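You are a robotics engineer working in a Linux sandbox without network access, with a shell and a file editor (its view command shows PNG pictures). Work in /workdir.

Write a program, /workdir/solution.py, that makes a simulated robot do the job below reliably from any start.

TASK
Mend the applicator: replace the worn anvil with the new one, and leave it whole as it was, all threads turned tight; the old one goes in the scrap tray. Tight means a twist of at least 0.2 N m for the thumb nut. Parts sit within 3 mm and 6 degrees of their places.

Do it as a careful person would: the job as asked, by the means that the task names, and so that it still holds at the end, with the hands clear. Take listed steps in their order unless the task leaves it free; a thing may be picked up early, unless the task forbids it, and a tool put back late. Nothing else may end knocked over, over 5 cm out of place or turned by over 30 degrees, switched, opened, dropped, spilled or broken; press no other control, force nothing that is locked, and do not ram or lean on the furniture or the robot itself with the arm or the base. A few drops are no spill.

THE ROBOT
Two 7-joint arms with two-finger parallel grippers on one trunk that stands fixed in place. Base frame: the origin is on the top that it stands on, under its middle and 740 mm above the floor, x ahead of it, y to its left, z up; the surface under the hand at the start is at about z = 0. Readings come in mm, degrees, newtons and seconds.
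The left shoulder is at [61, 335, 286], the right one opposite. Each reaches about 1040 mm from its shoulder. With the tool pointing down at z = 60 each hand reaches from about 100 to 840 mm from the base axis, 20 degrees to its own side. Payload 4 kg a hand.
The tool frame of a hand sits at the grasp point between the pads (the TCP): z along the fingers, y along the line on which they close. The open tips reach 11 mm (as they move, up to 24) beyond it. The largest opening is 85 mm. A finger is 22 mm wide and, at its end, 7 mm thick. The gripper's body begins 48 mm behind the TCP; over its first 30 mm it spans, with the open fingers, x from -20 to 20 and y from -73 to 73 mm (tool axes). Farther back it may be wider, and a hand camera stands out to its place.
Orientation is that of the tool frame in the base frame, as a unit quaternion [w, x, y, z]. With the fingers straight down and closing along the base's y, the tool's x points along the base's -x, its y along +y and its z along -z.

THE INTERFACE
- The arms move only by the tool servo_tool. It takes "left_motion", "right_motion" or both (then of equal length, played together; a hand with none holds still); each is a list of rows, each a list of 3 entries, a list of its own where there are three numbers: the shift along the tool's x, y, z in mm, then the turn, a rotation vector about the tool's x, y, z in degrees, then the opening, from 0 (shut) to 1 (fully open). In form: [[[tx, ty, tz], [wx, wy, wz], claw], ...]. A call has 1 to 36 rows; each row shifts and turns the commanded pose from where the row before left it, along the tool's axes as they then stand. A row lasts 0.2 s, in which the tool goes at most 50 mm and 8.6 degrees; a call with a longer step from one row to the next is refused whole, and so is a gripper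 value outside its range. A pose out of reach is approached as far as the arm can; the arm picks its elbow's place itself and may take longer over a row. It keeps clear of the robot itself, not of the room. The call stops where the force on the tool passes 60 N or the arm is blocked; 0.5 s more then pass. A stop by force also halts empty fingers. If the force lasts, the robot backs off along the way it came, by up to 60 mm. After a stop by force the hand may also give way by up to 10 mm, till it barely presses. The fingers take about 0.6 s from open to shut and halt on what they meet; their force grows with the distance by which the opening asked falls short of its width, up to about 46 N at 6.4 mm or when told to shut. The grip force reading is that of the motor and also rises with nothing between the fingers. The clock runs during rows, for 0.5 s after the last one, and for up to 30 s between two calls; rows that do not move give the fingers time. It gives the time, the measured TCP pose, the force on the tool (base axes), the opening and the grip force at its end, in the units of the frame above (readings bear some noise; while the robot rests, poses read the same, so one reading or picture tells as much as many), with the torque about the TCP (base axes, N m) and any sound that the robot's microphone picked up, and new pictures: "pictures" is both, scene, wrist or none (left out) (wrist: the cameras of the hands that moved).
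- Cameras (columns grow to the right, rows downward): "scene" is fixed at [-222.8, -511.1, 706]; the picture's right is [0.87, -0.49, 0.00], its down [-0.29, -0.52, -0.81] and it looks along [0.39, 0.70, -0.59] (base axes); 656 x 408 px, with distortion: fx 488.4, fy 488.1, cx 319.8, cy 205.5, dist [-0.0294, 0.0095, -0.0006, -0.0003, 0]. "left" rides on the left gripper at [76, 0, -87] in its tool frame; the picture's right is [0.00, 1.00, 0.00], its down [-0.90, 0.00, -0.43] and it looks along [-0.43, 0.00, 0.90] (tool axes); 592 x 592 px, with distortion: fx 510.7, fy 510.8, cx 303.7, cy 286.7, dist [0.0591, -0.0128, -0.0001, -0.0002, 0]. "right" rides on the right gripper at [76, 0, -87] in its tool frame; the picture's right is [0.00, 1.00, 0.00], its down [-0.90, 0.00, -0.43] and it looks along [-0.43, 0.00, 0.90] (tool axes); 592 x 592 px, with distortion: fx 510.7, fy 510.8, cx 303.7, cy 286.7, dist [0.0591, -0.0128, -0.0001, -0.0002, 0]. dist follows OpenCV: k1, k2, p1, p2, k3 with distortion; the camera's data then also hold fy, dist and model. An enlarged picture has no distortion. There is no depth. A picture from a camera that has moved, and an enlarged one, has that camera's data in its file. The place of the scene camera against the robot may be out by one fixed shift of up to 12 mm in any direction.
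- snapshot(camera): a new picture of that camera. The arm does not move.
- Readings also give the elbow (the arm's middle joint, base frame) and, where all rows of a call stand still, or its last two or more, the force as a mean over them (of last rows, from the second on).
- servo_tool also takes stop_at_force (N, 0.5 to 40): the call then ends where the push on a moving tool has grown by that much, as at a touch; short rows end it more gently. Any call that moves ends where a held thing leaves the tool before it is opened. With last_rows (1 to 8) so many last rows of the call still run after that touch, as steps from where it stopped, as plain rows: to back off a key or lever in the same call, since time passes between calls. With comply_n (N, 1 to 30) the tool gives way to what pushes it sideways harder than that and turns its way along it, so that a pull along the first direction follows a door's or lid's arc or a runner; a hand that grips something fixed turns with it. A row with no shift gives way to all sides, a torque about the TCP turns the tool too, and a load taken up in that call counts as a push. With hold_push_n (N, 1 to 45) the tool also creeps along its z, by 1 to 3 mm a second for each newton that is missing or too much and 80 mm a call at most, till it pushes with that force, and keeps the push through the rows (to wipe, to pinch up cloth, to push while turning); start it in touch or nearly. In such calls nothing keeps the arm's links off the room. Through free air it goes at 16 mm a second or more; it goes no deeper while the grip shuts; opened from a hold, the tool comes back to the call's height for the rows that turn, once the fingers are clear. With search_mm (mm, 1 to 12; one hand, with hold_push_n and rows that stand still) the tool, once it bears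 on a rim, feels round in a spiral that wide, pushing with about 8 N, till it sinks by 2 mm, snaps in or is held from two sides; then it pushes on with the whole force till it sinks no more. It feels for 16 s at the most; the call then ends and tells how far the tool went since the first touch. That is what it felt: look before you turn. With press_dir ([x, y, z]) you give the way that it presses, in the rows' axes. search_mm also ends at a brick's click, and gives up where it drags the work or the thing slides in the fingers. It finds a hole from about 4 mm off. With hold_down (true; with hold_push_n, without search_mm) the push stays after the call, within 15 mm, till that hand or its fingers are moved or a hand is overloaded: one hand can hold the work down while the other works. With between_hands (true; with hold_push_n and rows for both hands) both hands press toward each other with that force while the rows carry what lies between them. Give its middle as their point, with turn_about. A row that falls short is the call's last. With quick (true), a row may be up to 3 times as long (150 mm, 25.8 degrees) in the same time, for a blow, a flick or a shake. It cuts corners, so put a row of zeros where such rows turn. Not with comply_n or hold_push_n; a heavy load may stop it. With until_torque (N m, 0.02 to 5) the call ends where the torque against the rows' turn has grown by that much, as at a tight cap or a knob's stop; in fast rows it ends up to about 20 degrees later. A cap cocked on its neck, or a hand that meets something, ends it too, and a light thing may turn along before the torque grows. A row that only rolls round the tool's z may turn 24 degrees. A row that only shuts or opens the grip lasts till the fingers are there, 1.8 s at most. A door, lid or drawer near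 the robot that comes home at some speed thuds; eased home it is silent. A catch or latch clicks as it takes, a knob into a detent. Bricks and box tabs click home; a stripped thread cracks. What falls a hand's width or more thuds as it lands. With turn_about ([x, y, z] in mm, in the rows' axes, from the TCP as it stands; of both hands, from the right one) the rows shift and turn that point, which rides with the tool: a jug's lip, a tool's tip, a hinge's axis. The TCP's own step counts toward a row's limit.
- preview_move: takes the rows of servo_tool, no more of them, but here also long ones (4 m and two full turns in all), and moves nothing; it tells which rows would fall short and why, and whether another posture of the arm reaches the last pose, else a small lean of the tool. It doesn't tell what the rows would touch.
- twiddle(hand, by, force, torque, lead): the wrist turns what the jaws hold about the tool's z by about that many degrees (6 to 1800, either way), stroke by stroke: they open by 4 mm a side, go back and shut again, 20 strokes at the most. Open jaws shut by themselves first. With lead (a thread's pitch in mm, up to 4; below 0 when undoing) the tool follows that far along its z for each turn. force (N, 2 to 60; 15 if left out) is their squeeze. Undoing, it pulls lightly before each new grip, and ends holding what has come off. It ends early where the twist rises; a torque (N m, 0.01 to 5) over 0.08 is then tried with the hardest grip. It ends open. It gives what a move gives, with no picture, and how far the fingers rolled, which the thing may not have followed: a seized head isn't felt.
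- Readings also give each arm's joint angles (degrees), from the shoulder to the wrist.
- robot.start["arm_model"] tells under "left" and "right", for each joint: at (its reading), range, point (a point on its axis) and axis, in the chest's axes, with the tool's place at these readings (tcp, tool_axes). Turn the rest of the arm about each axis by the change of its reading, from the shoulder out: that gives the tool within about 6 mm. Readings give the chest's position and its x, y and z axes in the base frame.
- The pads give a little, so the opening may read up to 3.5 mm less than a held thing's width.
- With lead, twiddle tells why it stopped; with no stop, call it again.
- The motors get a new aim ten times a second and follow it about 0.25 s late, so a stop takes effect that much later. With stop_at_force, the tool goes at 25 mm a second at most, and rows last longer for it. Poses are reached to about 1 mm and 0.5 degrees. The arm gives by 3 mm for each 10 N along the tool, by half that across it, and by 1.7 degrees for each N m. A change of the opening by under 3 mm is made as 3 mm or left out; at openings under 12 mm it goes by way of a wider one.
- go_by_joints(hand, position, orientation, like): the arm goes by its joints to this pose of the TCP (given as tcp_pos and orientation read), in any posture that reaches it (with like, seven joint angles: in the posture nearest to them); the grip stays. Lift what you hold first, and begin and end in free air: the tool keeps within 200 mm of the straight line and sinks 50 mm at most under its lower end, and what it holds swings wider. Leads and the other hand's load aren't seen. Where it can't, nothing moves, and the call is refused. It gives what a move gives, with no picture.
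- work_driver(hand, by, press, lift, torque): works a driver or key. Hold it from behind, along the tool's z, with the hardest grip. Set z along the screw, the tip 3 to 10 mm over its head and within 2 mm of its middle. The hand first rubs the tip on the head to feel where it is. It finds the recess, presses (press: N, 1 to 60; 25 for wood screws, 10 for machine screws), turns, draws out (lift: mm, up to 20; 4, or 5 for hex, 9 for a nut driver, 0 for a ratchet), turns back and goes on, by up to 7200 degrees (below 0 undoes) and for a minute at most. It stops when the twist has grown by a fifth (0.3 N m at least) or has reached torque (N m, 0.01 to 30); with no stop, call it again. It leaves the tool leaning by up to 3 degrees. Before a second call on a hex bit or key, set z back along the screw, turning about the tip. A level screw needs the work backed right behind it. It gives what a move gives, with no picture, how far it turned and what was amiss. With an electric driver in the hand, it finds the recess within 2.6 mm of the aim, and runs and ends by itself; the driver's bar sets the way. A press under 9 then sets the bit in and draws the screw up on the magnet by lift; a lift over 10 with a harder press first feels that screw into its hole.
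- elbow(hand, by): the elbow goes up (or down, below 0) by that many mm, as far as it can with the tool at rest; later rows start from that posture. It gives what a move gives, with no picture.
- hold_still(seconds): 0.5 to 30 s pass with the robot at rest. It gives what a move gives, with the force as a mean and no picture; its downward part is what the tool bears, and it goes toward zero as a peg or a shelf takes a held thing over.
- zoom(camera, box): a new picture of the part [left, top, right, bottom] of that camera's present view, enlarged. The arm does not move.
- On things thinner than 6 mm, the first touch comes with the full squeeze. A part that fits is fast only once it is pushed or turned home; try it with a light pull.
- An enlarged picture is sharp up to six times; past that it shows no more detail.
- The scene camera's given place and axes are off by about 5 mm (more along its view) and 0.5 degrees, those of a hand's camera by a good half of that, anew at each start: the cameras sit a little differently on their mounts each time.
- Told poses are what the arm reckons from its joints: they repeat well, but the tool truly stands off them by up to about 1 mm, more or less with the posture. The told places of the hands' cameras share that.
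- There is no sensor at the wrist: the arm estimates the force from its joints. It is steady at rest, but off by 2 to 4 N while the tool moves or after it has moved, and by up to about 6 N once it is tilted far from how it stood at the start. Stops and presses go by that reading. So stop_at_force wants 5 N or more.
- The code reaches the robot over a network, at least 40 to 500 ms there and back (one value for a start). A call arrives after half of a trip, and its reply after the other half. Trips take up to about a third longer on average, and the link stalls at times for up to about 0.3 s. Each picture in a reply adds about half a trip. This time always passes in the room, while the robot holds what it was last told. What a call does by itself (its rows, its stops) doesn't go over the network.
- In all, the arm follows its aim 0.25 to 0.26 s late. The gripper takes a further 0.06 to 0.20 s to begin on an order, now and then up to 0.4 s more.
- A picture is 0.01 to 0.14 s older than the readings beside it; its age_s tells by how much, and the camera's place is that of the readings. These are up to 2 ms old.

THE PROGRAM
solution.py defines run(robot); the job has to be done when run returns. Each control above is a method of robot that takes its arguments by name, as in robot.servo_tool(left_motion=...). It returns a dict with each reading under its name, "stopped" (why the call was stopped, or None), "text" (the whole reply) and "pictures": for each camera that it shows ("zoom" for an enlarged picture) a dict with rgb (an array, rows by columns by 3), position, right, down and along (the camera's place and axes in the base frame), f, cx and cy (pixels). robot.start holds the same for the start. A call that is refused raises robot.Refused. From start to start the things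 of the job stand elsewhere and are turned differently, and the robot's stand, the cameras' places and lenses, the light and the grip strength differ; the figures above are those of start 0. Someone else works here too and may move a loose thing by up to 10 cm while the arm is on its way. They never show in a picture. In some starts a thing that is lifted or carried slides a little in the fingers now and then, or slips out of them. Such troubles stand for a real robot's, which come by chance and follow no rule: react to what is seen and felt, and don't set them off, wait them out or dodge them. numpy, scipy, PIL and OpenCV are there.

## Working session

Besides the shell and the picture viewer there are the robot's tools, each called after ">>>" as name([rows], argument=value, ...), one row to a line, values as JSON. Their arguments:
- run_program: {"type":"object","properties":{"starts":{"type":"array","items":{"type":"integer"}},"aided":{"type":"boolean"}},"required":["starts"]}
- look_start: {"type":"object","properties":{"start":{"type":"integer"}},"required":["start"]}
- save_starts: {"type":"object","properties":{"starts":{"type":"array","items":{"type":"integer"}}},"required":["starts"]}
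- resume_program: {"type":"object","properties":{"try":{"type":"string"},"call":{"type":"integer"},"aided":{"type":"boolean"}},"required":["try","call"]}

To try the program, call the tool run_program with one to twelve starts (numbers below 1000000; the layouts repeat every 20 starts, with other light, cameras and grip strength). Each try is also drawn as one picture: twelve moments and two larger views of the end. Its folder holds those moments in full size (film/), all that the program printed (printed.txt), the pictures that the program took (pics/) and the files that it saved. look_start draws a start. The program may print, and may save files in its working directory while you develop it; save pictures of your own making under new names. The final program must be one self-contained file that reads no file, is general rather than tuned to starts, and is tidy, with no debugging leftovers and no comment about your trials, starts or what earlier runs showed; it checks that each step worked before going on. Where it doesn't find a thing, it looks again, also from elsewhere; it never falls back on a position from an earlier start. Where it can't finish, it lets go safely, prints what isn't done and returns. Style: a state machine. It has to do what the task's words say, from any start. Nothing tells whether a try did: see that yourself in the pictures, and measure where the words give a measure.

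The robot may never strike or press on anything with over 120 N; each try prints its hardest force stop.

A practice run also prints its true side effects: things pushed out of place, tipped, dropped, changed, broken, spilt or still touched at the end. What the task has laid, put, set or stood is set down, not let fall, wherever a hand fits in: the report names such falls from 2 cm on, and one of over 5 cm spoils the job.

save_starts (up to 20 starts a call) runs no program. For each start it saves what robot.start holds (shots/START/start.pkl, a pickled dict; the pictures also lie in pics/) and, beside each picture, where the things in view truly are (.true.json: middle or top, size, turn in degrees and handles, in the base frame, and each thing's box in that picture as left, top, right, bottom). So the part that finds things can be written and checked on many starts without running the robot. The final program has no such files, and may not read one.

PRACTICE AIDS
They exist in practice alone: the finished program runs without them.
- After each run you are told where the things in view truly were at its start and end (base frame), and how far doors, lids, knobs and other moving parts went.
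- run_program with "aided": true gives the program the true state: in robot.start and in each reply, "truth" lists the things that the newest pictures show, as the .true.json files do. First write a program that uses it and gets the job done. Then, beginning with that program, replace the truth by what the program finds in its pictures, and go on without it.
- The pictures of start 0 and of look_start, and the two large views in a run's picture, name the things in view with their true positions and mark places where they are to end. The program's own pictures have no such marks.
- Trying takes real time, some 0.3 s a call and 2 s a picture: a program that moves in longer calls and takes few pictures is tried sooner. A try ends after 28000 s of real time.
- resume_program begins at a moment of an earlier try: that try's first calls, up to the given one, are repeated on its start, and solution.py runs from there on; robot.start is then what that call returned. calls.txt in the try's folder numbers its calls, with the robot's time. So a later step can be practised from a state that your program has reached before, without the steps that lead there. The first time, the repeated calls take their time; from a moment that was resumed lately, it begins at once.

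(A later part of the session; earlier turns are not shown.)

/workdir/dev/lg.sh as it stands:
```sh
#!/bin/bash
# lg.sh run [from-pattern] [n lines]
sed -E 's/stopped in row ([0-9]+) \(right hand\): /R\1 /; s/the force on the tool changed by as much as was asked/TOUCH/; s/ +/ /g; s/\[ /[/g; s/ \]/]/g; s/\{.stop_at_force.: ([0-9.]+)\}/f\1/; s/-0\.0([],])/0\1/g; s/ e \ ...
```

```bash
cd /workdir && cat src/20_pictures.py
```

```text
# ---------------------------------------------------------------- pictures

# Ranges of log(red / green), log(blue / green) and log brightness against the bench top.
TINTS = {
    "any": [(-9, 9), (-9, 9), (-9, 9)],
    "bench": [(-0.27, -0.15), (0.12, 0.27), (-0.9, 0.6)],
    "steel": [(-0.03, 0.09), (-0.11, 0.03), (-0.7, 0.8)],
    "green": [(-1.3, -0.5), (-0.8, -0.22), (-1.6, 0.1)],
    "brass": [(0.15, 0.36), (-1.2, -0.62), (-1.3, 0.5)],
    "dark": [(-0.2, 0.18), (-0.2, 0.17), (-3, -0.75)],
    "red": [(0.9, 2.5), (-0.35, 0.3), (-2, 0.2)],
    "crate": [(0.9, 2.5), (-0.03, 0.3), (-2, 0.2)],
    "brown": [(0.25, 1.5), (-0.6, -0.22), (-2.2, -0.2)],
    "white": [(0.0, 0.1), (-0.11, 0.02), (0.35, 2)],
}
COLOUR = {name: index for index, name in enumerate(TINTS)}
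TINT_RANGES = np.array(list(TINTS.values()), np.float32)
TINT_SLACK = np.array([0.05, 0.06, 0.15], np.float32)
BENCH_RGB = np.array([0.81, 1.01, 1.23], np.float32)


def tint_of(rgb):
    level = np.log(rgb + 0.06)
    return np.stack([level[..., 0] - level[..., 1], level[..., 2] - level[..., 1],
                     level.mean(-1)], -1)


def likeness(tint, colour):
    """From 0 to 1: how well the tints suit a colour, or each its own colour."""
    ranges = TINT_RANGES[colour]
    outside = np.maximum(0, np.maximum(ranges[..., 0] - tint, tint - ranges[..., 1]))
    return np.exp(-0.5 * np.sum((outside / TINT_SLACK) ** 2, -1))


class Camera:
    """What is learnt of the hand camera: its error of place and the gain of its colours."""

    def __init__(self):
        self.error, self.gain = Pose(), np.full(3, 1 / 90, np.float32)

    def balance(self, views):
        """Sets the gain so that the blue bench top has its known colour."""
        rgb = np.vstack([view.raw[::4, ::4].reshape(-1, 3) for view in views])
        blue = (rgb[:, 2] > 1.2 * rgb[:, 0]) & (rgb[:, 2] > 1.05 * rgb[:, 1]) & (rgb[:, 1] > 40)
        if blue.mean() > 0.02:
            self.gain = BENCH_RGB / np.median(rgb[blue], 0)


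class View:
    """One picture, free of distortion, with the bodies that were in the hand at the time."""

    def __init__(self, picture, camera, near_bodies=()):
        self.camera, self.near_bodies = camera, list(near_bodies)
        self.f, self.centre = picture["f"], np.array([picture["cx"], picture["cy"]])
        self.told = Pose(picture["position"], Rotation.from_matrix(
            np.c_[picture["right"], picture["down"], picture["along"]]).as_matrix())
        self.raw = cv2.GaussianBlur(picture["rgb"].astype(np.float32), (0, 0), 0.8)
        self.size = np.array(self.raw.shape[1::-1])

    @property
    def pose(self):
        return self.told @ self.camera.error

    def project(self, points):
        local = self.pose.inverse().points(points)
        depth = np.maximum(local[..., 2:], 1.0)
        return self.f * local[..., :2] / depth + self.centre, depth[..., 0]

    def rays(self, pixels):
        flat = (np.asarray(pixels, float) - self.centre) / self.f
        return unit(np.concatenate([flat, np.ones_like(flat[..., :1])], -1)) @ self.pose.R.T

    def on_level(self, pixels, height):
        rays, eye = self.rays(pixels), self.pose.p
        return eye + rays * (height - eye[2]) / np.minimum(rays[..., 2:], -0.05)

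    def shows(self, pixels, border=4):
        return np.all((pixels > border) & (pixels < self.size - 1 - border), -1)

    def colours(self, pixels):
        """The balanced colours at a two-dimensional array of pixels."""
        return cv2.remap(self.raw, pixels.astype(np.float32), None, cv2.INTER_LINEAR,
                         borderMode=cv2.BORDER_REPLICATE) * self.camera.gain


class Edges:
    """The visible edge points of a body in one view, and the picture's edges near each."""

    CANDIDATES = 4

    def __init__(self, view, body, others, reach_mm):
        self.view = view
        rows, eye = body.shape.edges, view.pose.p
        points = body.pose.points(rows[:, :3])
        along, before, after = (rows[:, k:k + 3] @ body.pose.R.T for k in (3, 6, 9))
        pixels, depth = view.project(points)
        outline = np.sum(before * (points - eye), 1) * np.sum(after * (points - eye), 1) <= 0
        along = view.project(points + along)[0] - pixels
        keep = outline & view.shows(pixels) & (np.linalg.norm(along, axis=1) > 0.25 * view.f / depth)
        points, pixels, depth, along = points[keep], pixels[keep], depth[keep], unit(along[keep])
        across = along[:, ::-1] * [1, -1]
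        scene = [body] + [b for b in [*others, *view.near_bodies] if b is not body]
        keep, sides = self._visible(scene, points, pixels, across)
        self.points, self.pixels, self.across = points[keep], pixels[keep], across[keep]
        self.count, self.scale = len(self.points), view.f / depth[keep]
        moved = view.project(self.points[:, None] + 0.1 * np.eye(3))[0] - self.pixels[:, None]
        self.gradient = np.sum(moved * self.across[:, None], 2) / 0.1
        self.offsets = self.strengths = np.zeros((0, self.CANDIDATES))
        if self.count:
            reach = int(np.clip(reach_mm * np.median(self.scale), 4, 70))
            self._measure(along[keep], sides[:, keep], reach)

    def _visible(self, scene, points, pixels, across):
        """Which points part two unlike surfaces in plain sight, and the colours of those."""
        view, eye = self.view, self.view.pose.p
        rays = view.rays(np.vstack([pixels - 2 * across, pixels + 2 * across]))
        distance, which, colour, normal = (a.reshape(2, len(points), *a.shape[1:])
                                           for a in trace(scene, eye, rays))
        behind = np.minimum(distance, 1e4) - np.linalg.norm(points - eye, axis=1)
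        slack = 1 + 6 * np.linalg.norm(points - eye, axis=1) / view.f
        own = (which == 0) & (np.abs(behind) < slack)
        unlike = ((colour[0] != colour[1]) | (np.sum(normal[0] * normal[1], 1) < 0.85)
                  | (behind.max(0) > 2 * slack))
        return own.any(0) & (behind.min(0) > -slack) & unlike, np.maximum(colour, 0)

    def _measure(self, along, sides, reach):
        """Finds the strongest steps of the right colours across each point."""
        steps = np.arange(-reach - 3, reach + 4)
        line = self.pixels[:, None] + steps[:, None] * self.across[:, None]
        spread = 0.4 * self.scale[:, None] * along
        profile = np.mean([self.view.colours(line + k * spread[:, None]) for k in (-1, 0, 1)], 0)
        slope = np.linalg.norm(profile[:, 2:] - profile[:, :-2], axis=2)
        lower, middle, upper = slope[:, 1:-3], slope[:, 2:-2], slope[:, 3:-1]
        contrast = middle / (profile[:, 3:-3].mean(2) + 0.3)
        tint = tint_of(profile)
        suits = ((0.1 + 0.9 * likeness(tint[:, :-6], sides[0][:, None]))
                 * (0.1 + 0.9 * likeness(tint[:, 6:], sides[1][:, None])))
        peak = (middle >= lower) & (middle > upper) & self.view.shows(line[:, 3:-3])
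        strength = peak * suits * contrast ** 2 / (contrast ** 2 + 0.09 ** 2)
        offset = steps[3:-3] + 0.5 * (upper - lower) / np.maximum(2 * middle - lower - upper, 1e-6)
        best = np.argsort(-strength, 1)[:, :self.CANDIDATES]
        self.strengths = np.take_along_axis(strength, best, 1)
        self.offsets = np.where(self.strengths > 0, np.take_along_axis(offset, best, 1), 0)

    def by_motion(self, frame):
        """Pixels of shift for each mm along, and each degree about, the axes of a frame."""
        turn = np.radians(np.cross(self.points - frame.p, self.gradient))
        return np.hstack([self.gradient @ frame.R, turn @ frame.R])


def motion(values):
    return Pose(values[:3], Rotation.from_rotvec(values[3:], degrees=True).as_matrix())


def align(edges, slopes, so_far, search):
    """The change of parameters that lays the edges on the pictures', and the share that then fit.

    Parameters count in units of their expected spread; `so_far` is how far they have gone.
    """
    offsets, strengths = (np.vstack([getattr(e, name) for e in edges])
                          for name in ("offsets", "strengths"))
    grain = np.maximum(0.9, 0.22 * np.concatenate([e.scale for e in edges]))[:, None]

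    def merit(guesses, blur, every=1):
        miss = (offsets[::every] - (guesses @ slopes[::every].T)[..., None]) / (blur * grain[::every])
        match = np.max(strengths[::every] * np.exp(-0.5 * miss ** 2), -1)
        return every * np.log(match + 0.1).sum(-1) - 4 * np.sum((guesses + so_far) ** 2, -1)

    def descend(guess, blurs):
        for blur in blurs:
            miss = (offsets - (slopes @ guess)[:, None]) / (blur * grain)
            match = strengths * np.exp(-0.5 * miss ** 2)
            mass = match.sum(1) + 1e-9
            weighted = slopes.T * mass / (mass + 0.1) / (2 * blur * grain[:, 0]) ** 2
            guess = np.linalg.solve(weighted @ slopes + np.eye(len(guess)),
                                    weighted @ (np.sum(match * offsets, 1) / mass) - so_far)
        return guess

    fine = [2, 2, 1.5, 1.5, 1, 1, 1, 1]
    found = [descend(0 * so_far, fine)]
    if search:
        guesses = np.random.default_rng(0).normal(size=(1200, len(so_far))) - so_far
        ranks = np.argsort(-merit(guesses, 5, 1 + len(slopes) // 300))
        found += [descend(guess, [6, 5, 4, 4, 3, 3] + fine) for guess in guesses[ranks[:8]]]
    best = found[np.argmax(merit(np.array(found), 1))]
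    miss = (offsets - (slopes @ best)[:, None]) / (1.5 * grain)
    return best, float(np.mean(np.max(strengths * np.exp(-0.5 * miss ** 2), 1)))


def fit(views, body, others, spread, axes=Pose()):
    """Moves the body till its edges suit the views; gives the share of them that do, 0 to 1.

    `spread` is how far it may be off, in mm along and degrees about the given axes.
    """
    spread, so_far, support = np.array(spread, float), np.zeros(6), 0.0
    widest = 1 + 2.5 * spread[:3].max() + 1.5 * np.radians(spread[3:].max()) * body.shape.radius
    for reach in (widest, min(widest, 3), 1.5):
        frame = Pose(body.middle, axes.R)
        edges = [Edges(view, body, others, reach) for view in views]
        if sum(e.count for e in edges) < 20:
            return 0.0
        slopes = np.vstack([e.by_motion(frame) for e in edges]) * spread
        found, support = align(edges, slopes, so_far, search=reach == widest)
        body.pose = frame @ motion(found * spread) @ frame.inverse() @ body.pose
        so_far += found
    return support


def agreement(views, body, others):
    """From 0 to 1: how well the worst suited of the body's colours shows where it should."""
    scores, area = {}, 0
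    for view in views:
        corners = view.project(body.pose.points(body.shape.corners))[0].clip(0, view.size - 1)
        grid = np.stack(np.meshgrid(*np.linspace(corners.min(0), corners.max(0), 70).T), -1)
        scene = [body] + [b for b in [*others, *view.near_bodies] if b is not body]
        _, which, colour, _ = trace(scene, view.pose.p, view.rays(grid.reshape(-1, 2)))
        tint = tint_of(view.colours(grid)).reshape(-1, 3)
        area += np.sum(which == 0)
        for c in body.shape.colours - {COLOUR["any"]}:
            scores.setdefault(c, []).extend(likeness(tint[(which == 0) & (colour == c)], c))
    return min((np.mean(values) for values in scores.values() if len(values) > 40 + 0.05 * area), default=0.0)


def calibrate(views, body, finger_views):
    """Finds the camera's error of place, from the fingers and from a body on the bench that is
    seen from several sides. Gives the share of edges that then fit."""
    camera, seen = views[0].camera, [Body(body.shape, body.pose) for _ in views]
    camera.error = Pose()
    for view, trial in zip(views, seen):
        fit([view], trial, [], (4, 4, 4, 0.2, 0.2, 2))
    # From each side, the body seems to stand off its true place by the camera's error.
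    slopes = np.vstack([np.c_[np.eye(3, 2), -view.told.R] for view in views])
    x, y, *shift = np.linalg.lstsq(slopes, np.concatenate([b.pose.p for b in seen]), rcond=None)[0]
    camera.error = Pose(shift)
    body.pose = Pose((x, y, 0), rotation("z", heading(sum(b.pose.R[:, 0] for b in seen))))
    spread, so_far = np.array([2, 2, 2, 0.4, 0.4, 0.4, 3, 3, 1, 0.02, 0.02, 1]), np.zeros(12)
    for reach in (4, 2.5, 1.5):
        frame = Pose(body.middle)
        edges = [Edges(view, body, [], reach) for view in views]
        slopes = [np.hstack([-e.by_motion(e.view.pose), e.by_motion(frame)]) for e in edges]
        for view in finger_views:
            edges.append(Edges(view, view.near_bodies[0], [], reach))
            slopes.append(np.pad(-edges[-1].by_motion(view.pose), ((0, 0), (0, 6))))
        found, support = align(edges, np.vstack(slopes) * spread, so_far, search=reach > 3)
        camera.error = camera.error @ motion((found * spread)[:6])
        body.pose = frame @ motion((found * spread)[6:]) @ frame.inverse() @ body.pose
        so_far += found
    return support
```

```bash
cd /workdir && W=170 dev/lg.sh 020_start46 "== release far nut -> seat .call 54" 70; cat dev/rp.py
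```

```text
# replay helpers
import sys,os; sys.path.insert(0,'/workdir/dev')
from lib import *
G=load(); globals().update({k:v for k,v in G.items() if not k.startswith('__')})
def PP(t): return None if t is None else Pose(*t)
def state(run,call):
    f=[f for f in sorted(glob.glob(f'/workdir/runs/{run}/s[0-9]*.pkl'),key=lambda f:(f.split('/')[-1][:5],os.path.getmtime(f))) if int(f.split('/')[-1][1:5])<call][-1]; d=pickle.load(open(f,'rb'))
    class A: pass
    a=A(); a.camera=Camera(); a.camera.error=PP(d['error']); a.camera.gain=d['gain']; a.mount=PP(d['mount']); a.aim=PP(d['aim']); a.opening=d['opening']; a.reaches=lambda p:True
    c=Cell(a); c.fixtures=[TRUNK]+[Body(G[n],PP(p)) for n,p in d['fixtures']]
    for b in c.fixtures:
        if b.shape is FRAME: c.frame=b
        if b.shape is TRAY: c.tray=b
        if b.shape is NEST: c.nest=b
    for n,(p,w,g) in d['parts'].items(): c.parts[n]=Part(n,PP(p),w); c.parts[n].grasp=PP(g)
    for n,m in d.get('more',{}).items(): c.parts[n].__dict__.update(m)
    c.held=d['held'] and c.parts[d['held']]; c.hold=PP(d['hold']); c.d=d
    if d['bare'] is not None:
        g=c.ground=Ground([]); n=GRID_SIZE.prod(); g.bare=np.unpackbits(d['bare'])[:n].reshape(GRID_SIZE)>0; g.bench=np.unpackbits(d['bench'])[:n].reshape(GRID_SIZE)
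    return c
def pic(run,call,c,width=None):
    d=pickle.load(open(f'/workdir/runs/{run}/v{call:04d}.pkl','rb')); v=View({**d['pic'],'rgb':cv2.imdecode(d['jpg'],1)[...,::-1]},c.arm.camera); v.truth=d['truth']
    c.arm.aim=v.told@c.arm.mount.inverse(); v.near_bodies=[Body(fingers_shape(round(width or d.get('width',85))),c.arm.aim)]
    if c.held: c.held.pose=c.arm.aim@c.hold; v.near_bodies.append(Body(c.held.shape,c.held.pose))
    return v
def calls(run): return [int(f[-8:-4]) for f in sorted(glob.glob(f'/workdir/runs/{run}/v*.pkl'))]
def raw(v,gamma=.75): return (255*(np.clip(v.raw[::-1,::-1,::-1],0,255)/255)**gamma).astype(np.uint8).copy()
def wire(v,bodies,near=True):
    im=raw(v)[::-1,::-1].copy(); g=np.stack(np.meshgrid(*map(np.arange,v.size)),-1).reshape(-1,2)
    dist,which,col,nrm=trace(list(bodies)+(v.near_bodies if near else []),v.pose.p,v.rays(g)); k=(which*50+np.round(nrm@[3,5,7]/3)).reshape(v.size[::-1])
    e=(k!=np.roll(k,1,0))|(k!=np.roll(k,1,1)); im[e]=(0,255,255); return im[::-1,::-1].copy()
def pstr(P): return f'{P.p} yaw {heading(P.R[:, 0]):.2f} tilt {np.degrees(P.R[:2, 2])}'
if __name__=='__main__':
    run=sys.argv[1]; ims=[]; L=[]
    for a in sys.argv[2:]:
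        if '_' in a: run=a; continue
        n=int(a.rstrip('r')); c=state(run,n+ (1 if a.endswith('n') else 0)); v=pic(run,n,c); ims.append(raw(v) if a.endswith('r') else wire(v,c.bodies()[1:])); L.append(f'{run} {a}')
    os.system('rm -f /workdir/pics/m.png'); montage(ims,min(len(ims),4),size=400 if len(ims)>3 else 500,labels=L)
```

```bash
cd /workdir && export OMP_NUM_THREADS=1; grep -n "== release far" runs/020_start46/log.txt; W=170 dev/lg.sh 020_start46 "#549 " 62; cd dev; python rp.py 020_start46 454 454r 552 552r
```

```text
261:== release far nut -> bench (call 186, real 1129)
828:== release far nut -> seat (call 451, real 1856)
944:== release far nut -> seat (call 552, real 2489)
 #549 t904 servo2 [116.9 205.2 92.3 -0.1 0.2 -198.1] F [-2.1 1.6 1.4] Tz 0.30 w 26.0 50.9 j [97 45 23 85 -20 55 -86] 
 #550 t905 servo2 [117.9 204.9 92.3 -0.1 -0.1 -204.4] F [-2.3 3.5 1.2] Tz 0.30 w 25.5 51.0 j [98 45 25 85 -21 55 -92] 
 #551 t906 servo2 [117.8 205.1 92.3 0.1 -0. -210.1] F [-1.5 2.4 0.4] Tz 0.38 w 25.5 51.0 j [99 45 26 85 -22 55 -96] 
 #552 t907 servo1 [117.9 203.7 92.1 -0.1 0. -210.6] F [-1.3 0. 0.8] Tz 0.00 w 33.3 0.0 j [99 45 26 85 -22 56 -97] 
== release far nut -> seat (call 552, real 2489)
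 TRUE [118.0, 204.0, 76.0] 13.0 0 mine [117.4 203.2 75.9]
 #553 t908 servo1 [117.5 203.7 92. -0.1 0. -210.6] F [-1.3 0.6 0.9] Tz 0.01 w 33.3 0.0 j [99 45 26 85 -22 56 -97] 
 #554 t909 servo4 [117.1 204.2 137.1 -0.1 0. -210.6] F [-1.6 0. 1.3] Tz -0.11 w 33.3 0.2 j [100 42 29 82 -22 62 -98] 
 #555 zoom [118, 103, 493, 478]
 fit ? sup 0.26 moved [0, -0.34, -1.25] [0.06, 0, 0.11] -> [139.9 150.1 -1.1] yaw -0.28 tilt [-0. -0.1]
 fit NUT sup 0.00 moved [0.0, 0.0, 0.0] [0, 0.0, 0] -> [116.1 206.2 58.6] yaw -0.37 tilt [-0. -0.1]
 fit NUT sup 0.00 moved [0.0, 0.0, 0.0] [0, 0.0, 0] -> [116.1 206.2 58.6] yaw -0.37 tilt [-0. -0.1]
!! SETBACK release the far nut is not where it was put
== recover far nut -> seat (call 555, real 2492)
 TRUE [118.0, 204.0, 68.0] -16.0 0 mine [116.1 206.2 69.6]
 #556 t911 servo1 [117.2 204.2 136.9 -0.1 0. -210.6] F [-1.6 -0.2 1.3] Tz -0.10 w 33.3 0.0 j [100 42 29 82 -22 62 -98] 
 #557 t914 servo10 f15 [117.4 204.5 182.5 -0.1 0. -210.6] F [-1.3 -0.4 0.7] Tz 0.02 w 33.3 0.1 j [100 39 30 79 -20 68 -99] 
== search far nut -> seat (call 557, real 2496)
 TRUE [118.0, 204.0, 68.0] -16.0 0 mine [116.1 206.2 69.6]
 #559 t916 servo8 [163.8 208.3 245.1 -0.2 0. -180.8] F [-2.3 -0.7 0.4] Tz -0.05 w 33.3 0.0 j [91 36 23 69 -14 78 -70] 
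 #560 t917 servo1 [163.8 208.3 245. -0.2 0. -180.8] F [-2.2 -0.6 0.2] Tz -0.06 w 85.1 0.1 j [91 36 23 69 -14 78 -70] 
 #561 zoom [204, 186, 403, 385]
 #563 t921 servo12 [115.9 209.5 251.8 12.7 -7.9 -120.9] F [-0.5 0.2 1.1] Tz 0.04 w 85.1 0.1 j [96 25 12 87 2 55 -28] 
 #564 zoom [204, 186, 403, 385]
 #566 t928 servo31 [73.3 185.1 245.9 -0.1 -0.1 29.2] F [-1.9 -1.2 1.4] Tz -0.15 w 85.1 0.0 j [83 31 -9 76 5 73 117] 
 #567 zoom [204, 186, 403, 385]
 fit NUT sup 0.00 moved [0.0, 0.0, 0.0] [0, 0, 0.0] -> [114.7 208. 58.7] yaw -0.25 tilt [-0. -0.1]
 fit NUT sup 0.00 moved [0.0, 0.0, 0.0] [0, 0, 0.0] -> [114.7 208. 65.7] yaw -0.25 tilt [-0. -0.1]
 fit NUT sup 0.49 moved [-0.84, 0.19, -0.15] [0, 0.0, -0.12] -> [117.9 204.1 58.4] yaw 11.88 tilt [0. 0.]
 agree 0.97
 fit NUT sup 0.14 moved [-0.36, -2.11, 0.52] [0.0, 0.0, -1.3] -> [119.3 184.6 71.8] yaw 92.81 tilt [-4.7 57.1]
 fit NUT sup 0.17 moved [-0.25, -1.55, -0.69] [0.0, 0, -3.96] -> [130.8 211.3 70.7] yaw 41.02 tilt [-48.6 -30.4]
 fit NUT sup 0.15 moved [-0.1, -0.46, 0.7] [0.0, 0.0, -3.62] -> [101.5 201.9 72.1] yaw 115.77 tilt [56.7 8.4]
 fit NUT sup 0.14 moved [-0.61, 0.57, 0.69] [0.0, 0.0, -0.95] -> [132.1 204.3 72.1] yaw 176.09 tilt [-57.3 1.]
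 fit NUT sup 0.49 moved [-0.85, 0.19, -0.16] [-0.12, 0.12, -0.03] -> [117.9 204.1 58.4] yaw 11.97 tilt [0.1 0.1]
 agree 0.97
 fit NUT sup 0.16 moved [-0.72, -2.17, 2.19] [7.1, 2.73, -3.77] -> [118.4 184.6 72.2] yaw 109.14 tilt [-2.1 56.8]
 fit NUT sup 0.26 moved [0.17, 0.23, 1.47] [4.78, -6.25, 5.52] -> [126.8 198.3 62.8] yaw 130.12 tilt [-33.2 22.7]
 fit NUT sup 0.34 moved [0.53, -1.3, -1.03] [-14.56, -9.52, -1.22] -> [117. 210.6 60.] yaw -70.24 tilt [3.6 -25.4]
 fit NUT sup 0.48 moved [0.73, -1.41, 0.16] [-16.32, -9.24, 1.17] -> [117.7 204.3 58.4] yaw -58.88 tilt [0.9 -0.9]
 agree 0.97
 fit NUT sup 0.48 moved [-0.85, -1.4, 0.14] [-14.36, 13.55, 0.37] -> [117.9 204.2 58.4] yaw -131.72 tilt [0.2 -0.5]
 agree 0.97
 fit NUT sup 0.49 moved [-0.85, 0.19, 0.11] [-0.09, 0.09, 0.13] -> [117.9 204.1 58.4] yaw 12.13 tilt [0.1 0.1]
 agree 0.97
 fit NUT sup 0.49 moved [-0.85, 1.79, 0.13] [18.74, 6.0, -1.68] -> [117.9 204. 58.4] yaw 106.34 tilt [0.1 0.4]
 agree 0.97
 fit NUT sup 0.49 moved [0.79, 1.83, 0.13] [19.17, -6.4, -1.45] -> [117.9 204.1 58.4] yaw 70.55 tilt [0. -0.2]
 agree 0.97
 fit NUT sup 0.48 moved [-2.47, 0.21, 1.76] [-0.15, 20.08, 1.91] -> [117.9 204.1 58.4] yaw -178.10 tilt [0.1 -0.2]
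 agree 0.97
== choose far nut -> seat (call 567, real 2535)
 TRUE [118.0, 204.0, 68.0] -16.0 0 mine [117.9 204.1 69.1]
== plan far nut -> bench (call 567, real 2535)
 TRUE [118.0, 204.0, 68.0] -16.0 0 mine [117.9 204.1 69.1]
== approach far nut -> bench (call 569, real 2563)
 TRUE [118.0, 204.0, 68.0] -16.0 0 mine [117.9 204.1 69.1]
 #571 t954 servo35 [118.9 204.2 135.3 -0.3 0.2 -153.] F [-1.6 -0.2 2.3] Tz 0.06 w 32.8 0.1 j [100 42 29 82 -21 62 -40] 
 #572 zoom [219, 204, 393, 378]
 fit NUT sup 0.64 moved [0.78, -0.27, 0.41] [0, 0.0, -0.32] -> [118.7 203.8 58.8] yaw -3.44 tilt [0. 0.]
 agree 0.99
== take far nut -> bench (call 572, real 2575)Traceback (most recent call last):
  File "/workdir/dev/rp.py", line 37, in <module>
    n=int(a.rstrip('r')); c=state(run,n+ (1 if a.endswith('n') else 0)); v=pic(run,n,c); ims.append(raw(v) if a.endswith('r') else wire(v,c.bodies()[1:])); L.append(f'{run} {a}')
                                                                           ~~~^^^^^^^^^
  File "/workdir/dev/rp.py", line 22, in pic
    d=pickle.load(open(f'/workdir/runs/{run}/v{call:04d}.pkl','rb')); v=View({**d['pic'],'rgb':cv2.imdecode(d['jpg'],1)[...,::-1]},c.arm.camera); v.truth=d['truth']
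                  ~~~~^^^^^^^^^^^^^^^^^^^^^^^^^^^^^^^^^^^^^^^^^^^^^
FileNotFoundError: [Errno 2] No such file or directory: '/workdir/runs/020_start46/v0552.pkl'
```

View /workdir/pics/m.png

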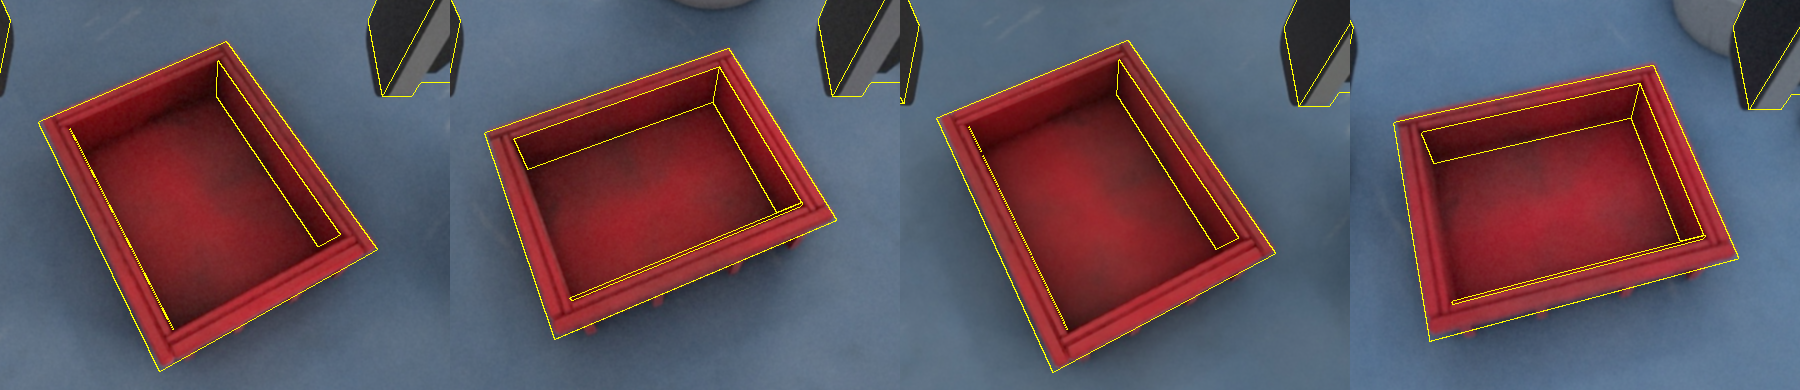

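```bash
cd /workdir/dev && export OMP_NUM_THREADS=1; python rp.py 020_start46 454 459 555 555r; cd ..; grep -n "fit ?" runs/020_start46/log.txt | head -50 | cut -c1-150
```

```text
80:    fit ? sup 0.54 moved [0.65, -0.27, 0.24] [0.09, 0.04, 0.01] -> [140.5 150.3   0.4] yaw -0.38 tilt [ 0.  -0.2]
120:    fit ? sup 0.56 moved [0.33, -0.98, 0.53] [0.08, 0.03, 0.05] -> [140.2 149.5   0.6] yaw -0.34 tilt [ 0.  -0.1]
187:    fit ? sup 0.44 moved [-0.13, -1.16, -0.11] [-0.02, 0.0, -0.12] -> [139.8 149.2   0. ] yaw -0.51 tilt [-0. -0.]
276:    fit ? sup 0.54 moved [0.53, -1.25, 0.07] [0.09, 0.08, 0.03] -> [140.4 149.3   0.2] yaw -0.36 tilt [ 0.1 -0.2]
316:    fit ? sup 0.59 moved [0.61, -1.31, 0.3] [0.08, 0.07, 0.04] -> [140.4 149.2   0.4] yaw -0.35 tilt [ 0.1 -0.1]
356:    fit ? sup 0.53 moved [0.52, -0.63, 0.06] [0.08, 0.01, -0.0] -> [140.4 149.9   0.2] yaw -0.39 tilt [-0.  -0.1]
471:    fit ? sup 0.54 moved [0.89, -0.64, -0.43] [0.03, 0.04, -0.03] -> [140.7 149.8  -0.3] yaw -0.42 tilt [ 0.  -0.1]
476:    fit ? sup 0.53 moved [0.76, -0.68, -0.21] [0.03, 0.03, -0.03] -> [140.6 149.8  -0.1] yaw -0.42 tilt [ 0.  -0.1]
481:    fit ? sup 0.54 moved [0.93, -0.51, -0.51] [0.03, 0.03, -0.07] -> [140.8 149.9  -0.4] yaw -0.46 tilt [ 0.  -0.1]
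489:    fit ? sup 0.56 moved [0.65, -0.41, -0.19] [0.09, 0.05, 0.0] -> [140.5 150.1  -0.1] yaw -0.39 tilt [ 0.  -0.2]
502:    fit ? sup 0.61 moved [0.68, -0.63, -0.29] [0.09, 0.05, -0.0] -> [140.5 149.9  -0.2] yaw -0.39 tilt [ 0.  -0.2]
525:    fit ? sup 0.57 moved [0.92, -0.47, -0.54] [0.02, 0.02, -0.03] -> [140.8 150.   -0.4] yaw -0.42 tilt [ 0.  -0.1]
530:    fit ? sup 0.53 moved [0.72, -0.53, -0.28] [0.03, 0.03, -0.07] -> [140.6 149.9  -0.2] yaw -0.46 tilt [ 0.  -0.1]
537:    fit ? sup 0.56 moved [0.78, -0.59, -0.09] [0.04, 0.07, -0.03] -> [140.6 149.9   0. ] yaw -0.42 tilt [ 0.1 -0.1]
550:    fit ? sup 0.61 moved [0.8, -0.63, -0.32] [0.05, 0.05, -0.02] -> [140.7 149.8  -0.2] yaw -0.41 tilt [ 0.  -0.1]
573:    fit ? sup 0.57 moved [0.72, -0.77, -0.52] [0.03, 0.03, -0.03] -> [140.6 149.7  -0.4] yaw -0.42 tilt [ 0.  -0.1]
578:    fit ? sup 0.54 moved [0.85, -0.69, -0.43] [0.03, 0.03, -0.02] -> [140.7 149.8  -0.3] yaw -0.41 tilt [ 0.  -0.1]
583:    fit ? sup 0.54 moved [0.85, -0.68, -0.55] [0.03, 0.04, -0.04] -> [140.7 149.8  -0.4] yaw -0.43 tilt [ 0.  -0.1]
591:    fit ? sup 0.58 moved [0.5, -0.4, -0.07] [0.01, 0.05, -0.06] -> [140.3 150.    0.1] yaw -0.45 tilt [ 0.  -0.1]
624:    fit ? sup 0.55 moved [0.73, -0.99, 0.62] [0.04, 0.07, 0.14] -> [140.6 149.5   0.7] yaw -0.24 tilt [ 0.1 -0.1]
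629:    fit ? sup 0.54 moved [0.54, -1.04, 0.65] [0.03, 0.08, 0.2] -> [140.4 149.4   0.8] yaw -0.19 tilt [ 0.1 -0.1]
634:    fit ? sup 0.54 moved [0.61, -1.0, 0.62] [0.03, 0.08, 0.17] -> [140.4 149.4   0.7] yaw -0.22 tilt [ 0.1 -0.1]
642:    fit ? sup 0.54 moved [0.79, -1.22, 0.62] [0.03, 0.07, 0.17] -> [140.6 149.2   0.7] yaw -0.22 tilt [ 0.  -0.1]
647:    fit ? sup 0.56 moved [0.41, -0.96, 0.45] [0.03, 0.04, 0.2] -> [140.3 149.5   0.6] yaw -0.19 tilt [ 0.  -0.1]
652:    fit ? sup 0.54 moved [0.57, -0.84, 0.79] [0.03, 0.04, 0.14] -> [140.4 149.6   0.9] yaw -0.25 tilt [ 0.  -0.1]
660:    fit ? sup 0.54 moved [0.47, -0.79, 0.49] [0.03, 0.02, 0.2] -> [140.4 149.7   0.6] yaw -0.19 tilt [ 0.  -0.1]
665:    fit ? sup 0.54 moved [0.71, -0.97, 0.52] [0.02, 0.04, 0.22] -> [140.6 149.5   0.6] yaw -0.16 tilt [ 0.  -0.1]
670:    fit ? sup 0.57 moved [0.38, -0.87, 0.49] [0.04, 0.03, 0.19] -> [140.2 149.6   0.6] yaw -0.20 tilt [ 0.  -0.1]
679:    fit ? sup 0.52 moved [0.44, -0.84, 0.65] [0.03, 0.03, 0.14] -> [140.3 149.6   0.8] yaw -0.25 tilt [ 0.  -0.1]
684:    fit ? sup 0.58 moved [0.48, -0.84, 0.53] [0.04, 0.04, 0.25] -> [140.3 149.6   0.6] yaw -0.14 tilt [ 0.  -0.1]
689:    fit ? sup 0.56 moved [0.25, -0.45, 0.7] [0.03, 0.04, 0.19] -> [140.1 150.    0.8] yaw -0.20 tilt [ 0.  -0.1]
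697:    fit ? sup 0.57 moved [0.65, -0.81, 0.48] [0.03, 0.04, 0.21] -> [140.5 149.6   0.6] yaw -0.18 tilt [ 0.  -0.1]
702:    fit ? sup 0.60 moved [0.42, -0.95, 0.2] [0.04, 0.03, 0.24] -> [140.3 149.5   0.3] yaw -0.15 tilt [ 0.  -0.1]
707:    fit ? sup 0.59 moved [0.46, -0.8, 0.37] [0.03, 0.03, 0.24] -> [140.3 149.7   0.5] yaw -0.15 tilt [ 0.  -0.1]
714:    fit ? sup 0.54 moved [0.37, -0.91, 0.56] [0.02, 0.04, 0.22] -> [140.2 149.5   0.7] yaw -0.17 tilt [ 0.  -0.1]
719:    fit ? sup 0.56 moved [0.37, -0.84, 0.45] [0.02, 0.04, 0.23] -> [140.2 149.6   0.6] yaw -0.16 tilt [ 0.  -0.1]
724:    fit ? sup 0.55 moved [0.47, -0.72, 0.31] [0.03, 0.04, 0.23] -> [140.3 149.7   0.4] yaw -0.16 tilt [ 0.  -0.1]
731:    fit ? sup 0.52 moved [1.09, -0.96, -0.37] [-0.06, -0.04, -0.18] -> [141.  149.4  -0.3] yaw -0.57 tilt [-0.1 -0. ]
764:    fit ? sup 0.52 moved [0.53, -0.73, 0.56] [0.03, 0.08, 0.25] -> [140.3 149.7   0.7] yaw -0.14 tilt [ 0.1 -0.1]
769:    fit ? sup 0.53 moved [0.38, -0.76, 0.51] [0.02, 0.07, 0.33] -> [140.2 149.7   0.6] yaw -0.06 tilt [ 0.1 -0.1]
774:    fit ? sup 0.49 moved [0.54, -1.0, 0.47] [0.02, 0.08, 0.32] -> [140.4 149.4   0.6] yaw -0.07 tilt [ 0.1 -0.1]
782:    fit ? sup 0.50 moved [0.9, -1.12, 0.03] [0.05, 0.06, 0.15] -> [140.7 149.4   0.2] yaw -0.24 tilt [ 0.  -0.1]
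815:    fit ? sup 0.44 moved [-0.04, -0.89, 0.28] [-0.02, 0.02, 0.2] -> [139.8 149.5   0.4] yaw -0.19 tilt [ 0. -0.]
820:    fit ? sup 0.42 moved [-0.16, -0.93, -0.09] [-0.0, 0.02, 0.18] -> [139.7 149.5   0. ] yaw -0.21 tilt [ 0.  -0.1]
825:    fit ? sup 0.40 moved [-0.15, -0.92, -0.28] [0.01, 0.02, 0.3] -> [139.7 149.5  -0.2] yaw -0.09 tilt [ 0.  -0.1]
833:    fit ? sup 0.34 moved [0.11, -1.53, -1.15] [0.07, 0.04, 0.29] -> [140. 149.  -1.] yaw -0.10 tilt [ 0.  -0.1]
845:    fit ? sup 0.29 moved [0.2, -1.08, -1.16] [0.03, 0.03, 0.79] -> [140.1 149.4  -1. ] yaw 0.40 tilt [ 0.  -0.1]
949:    fit ? sup 0.26 moved [-0.0, -0.34, -1.25] [0.06, -0.0, 0.11] -> [139.9 150.1  -1.1] yaw -0.28 tilt [-0.  -0.1]
```

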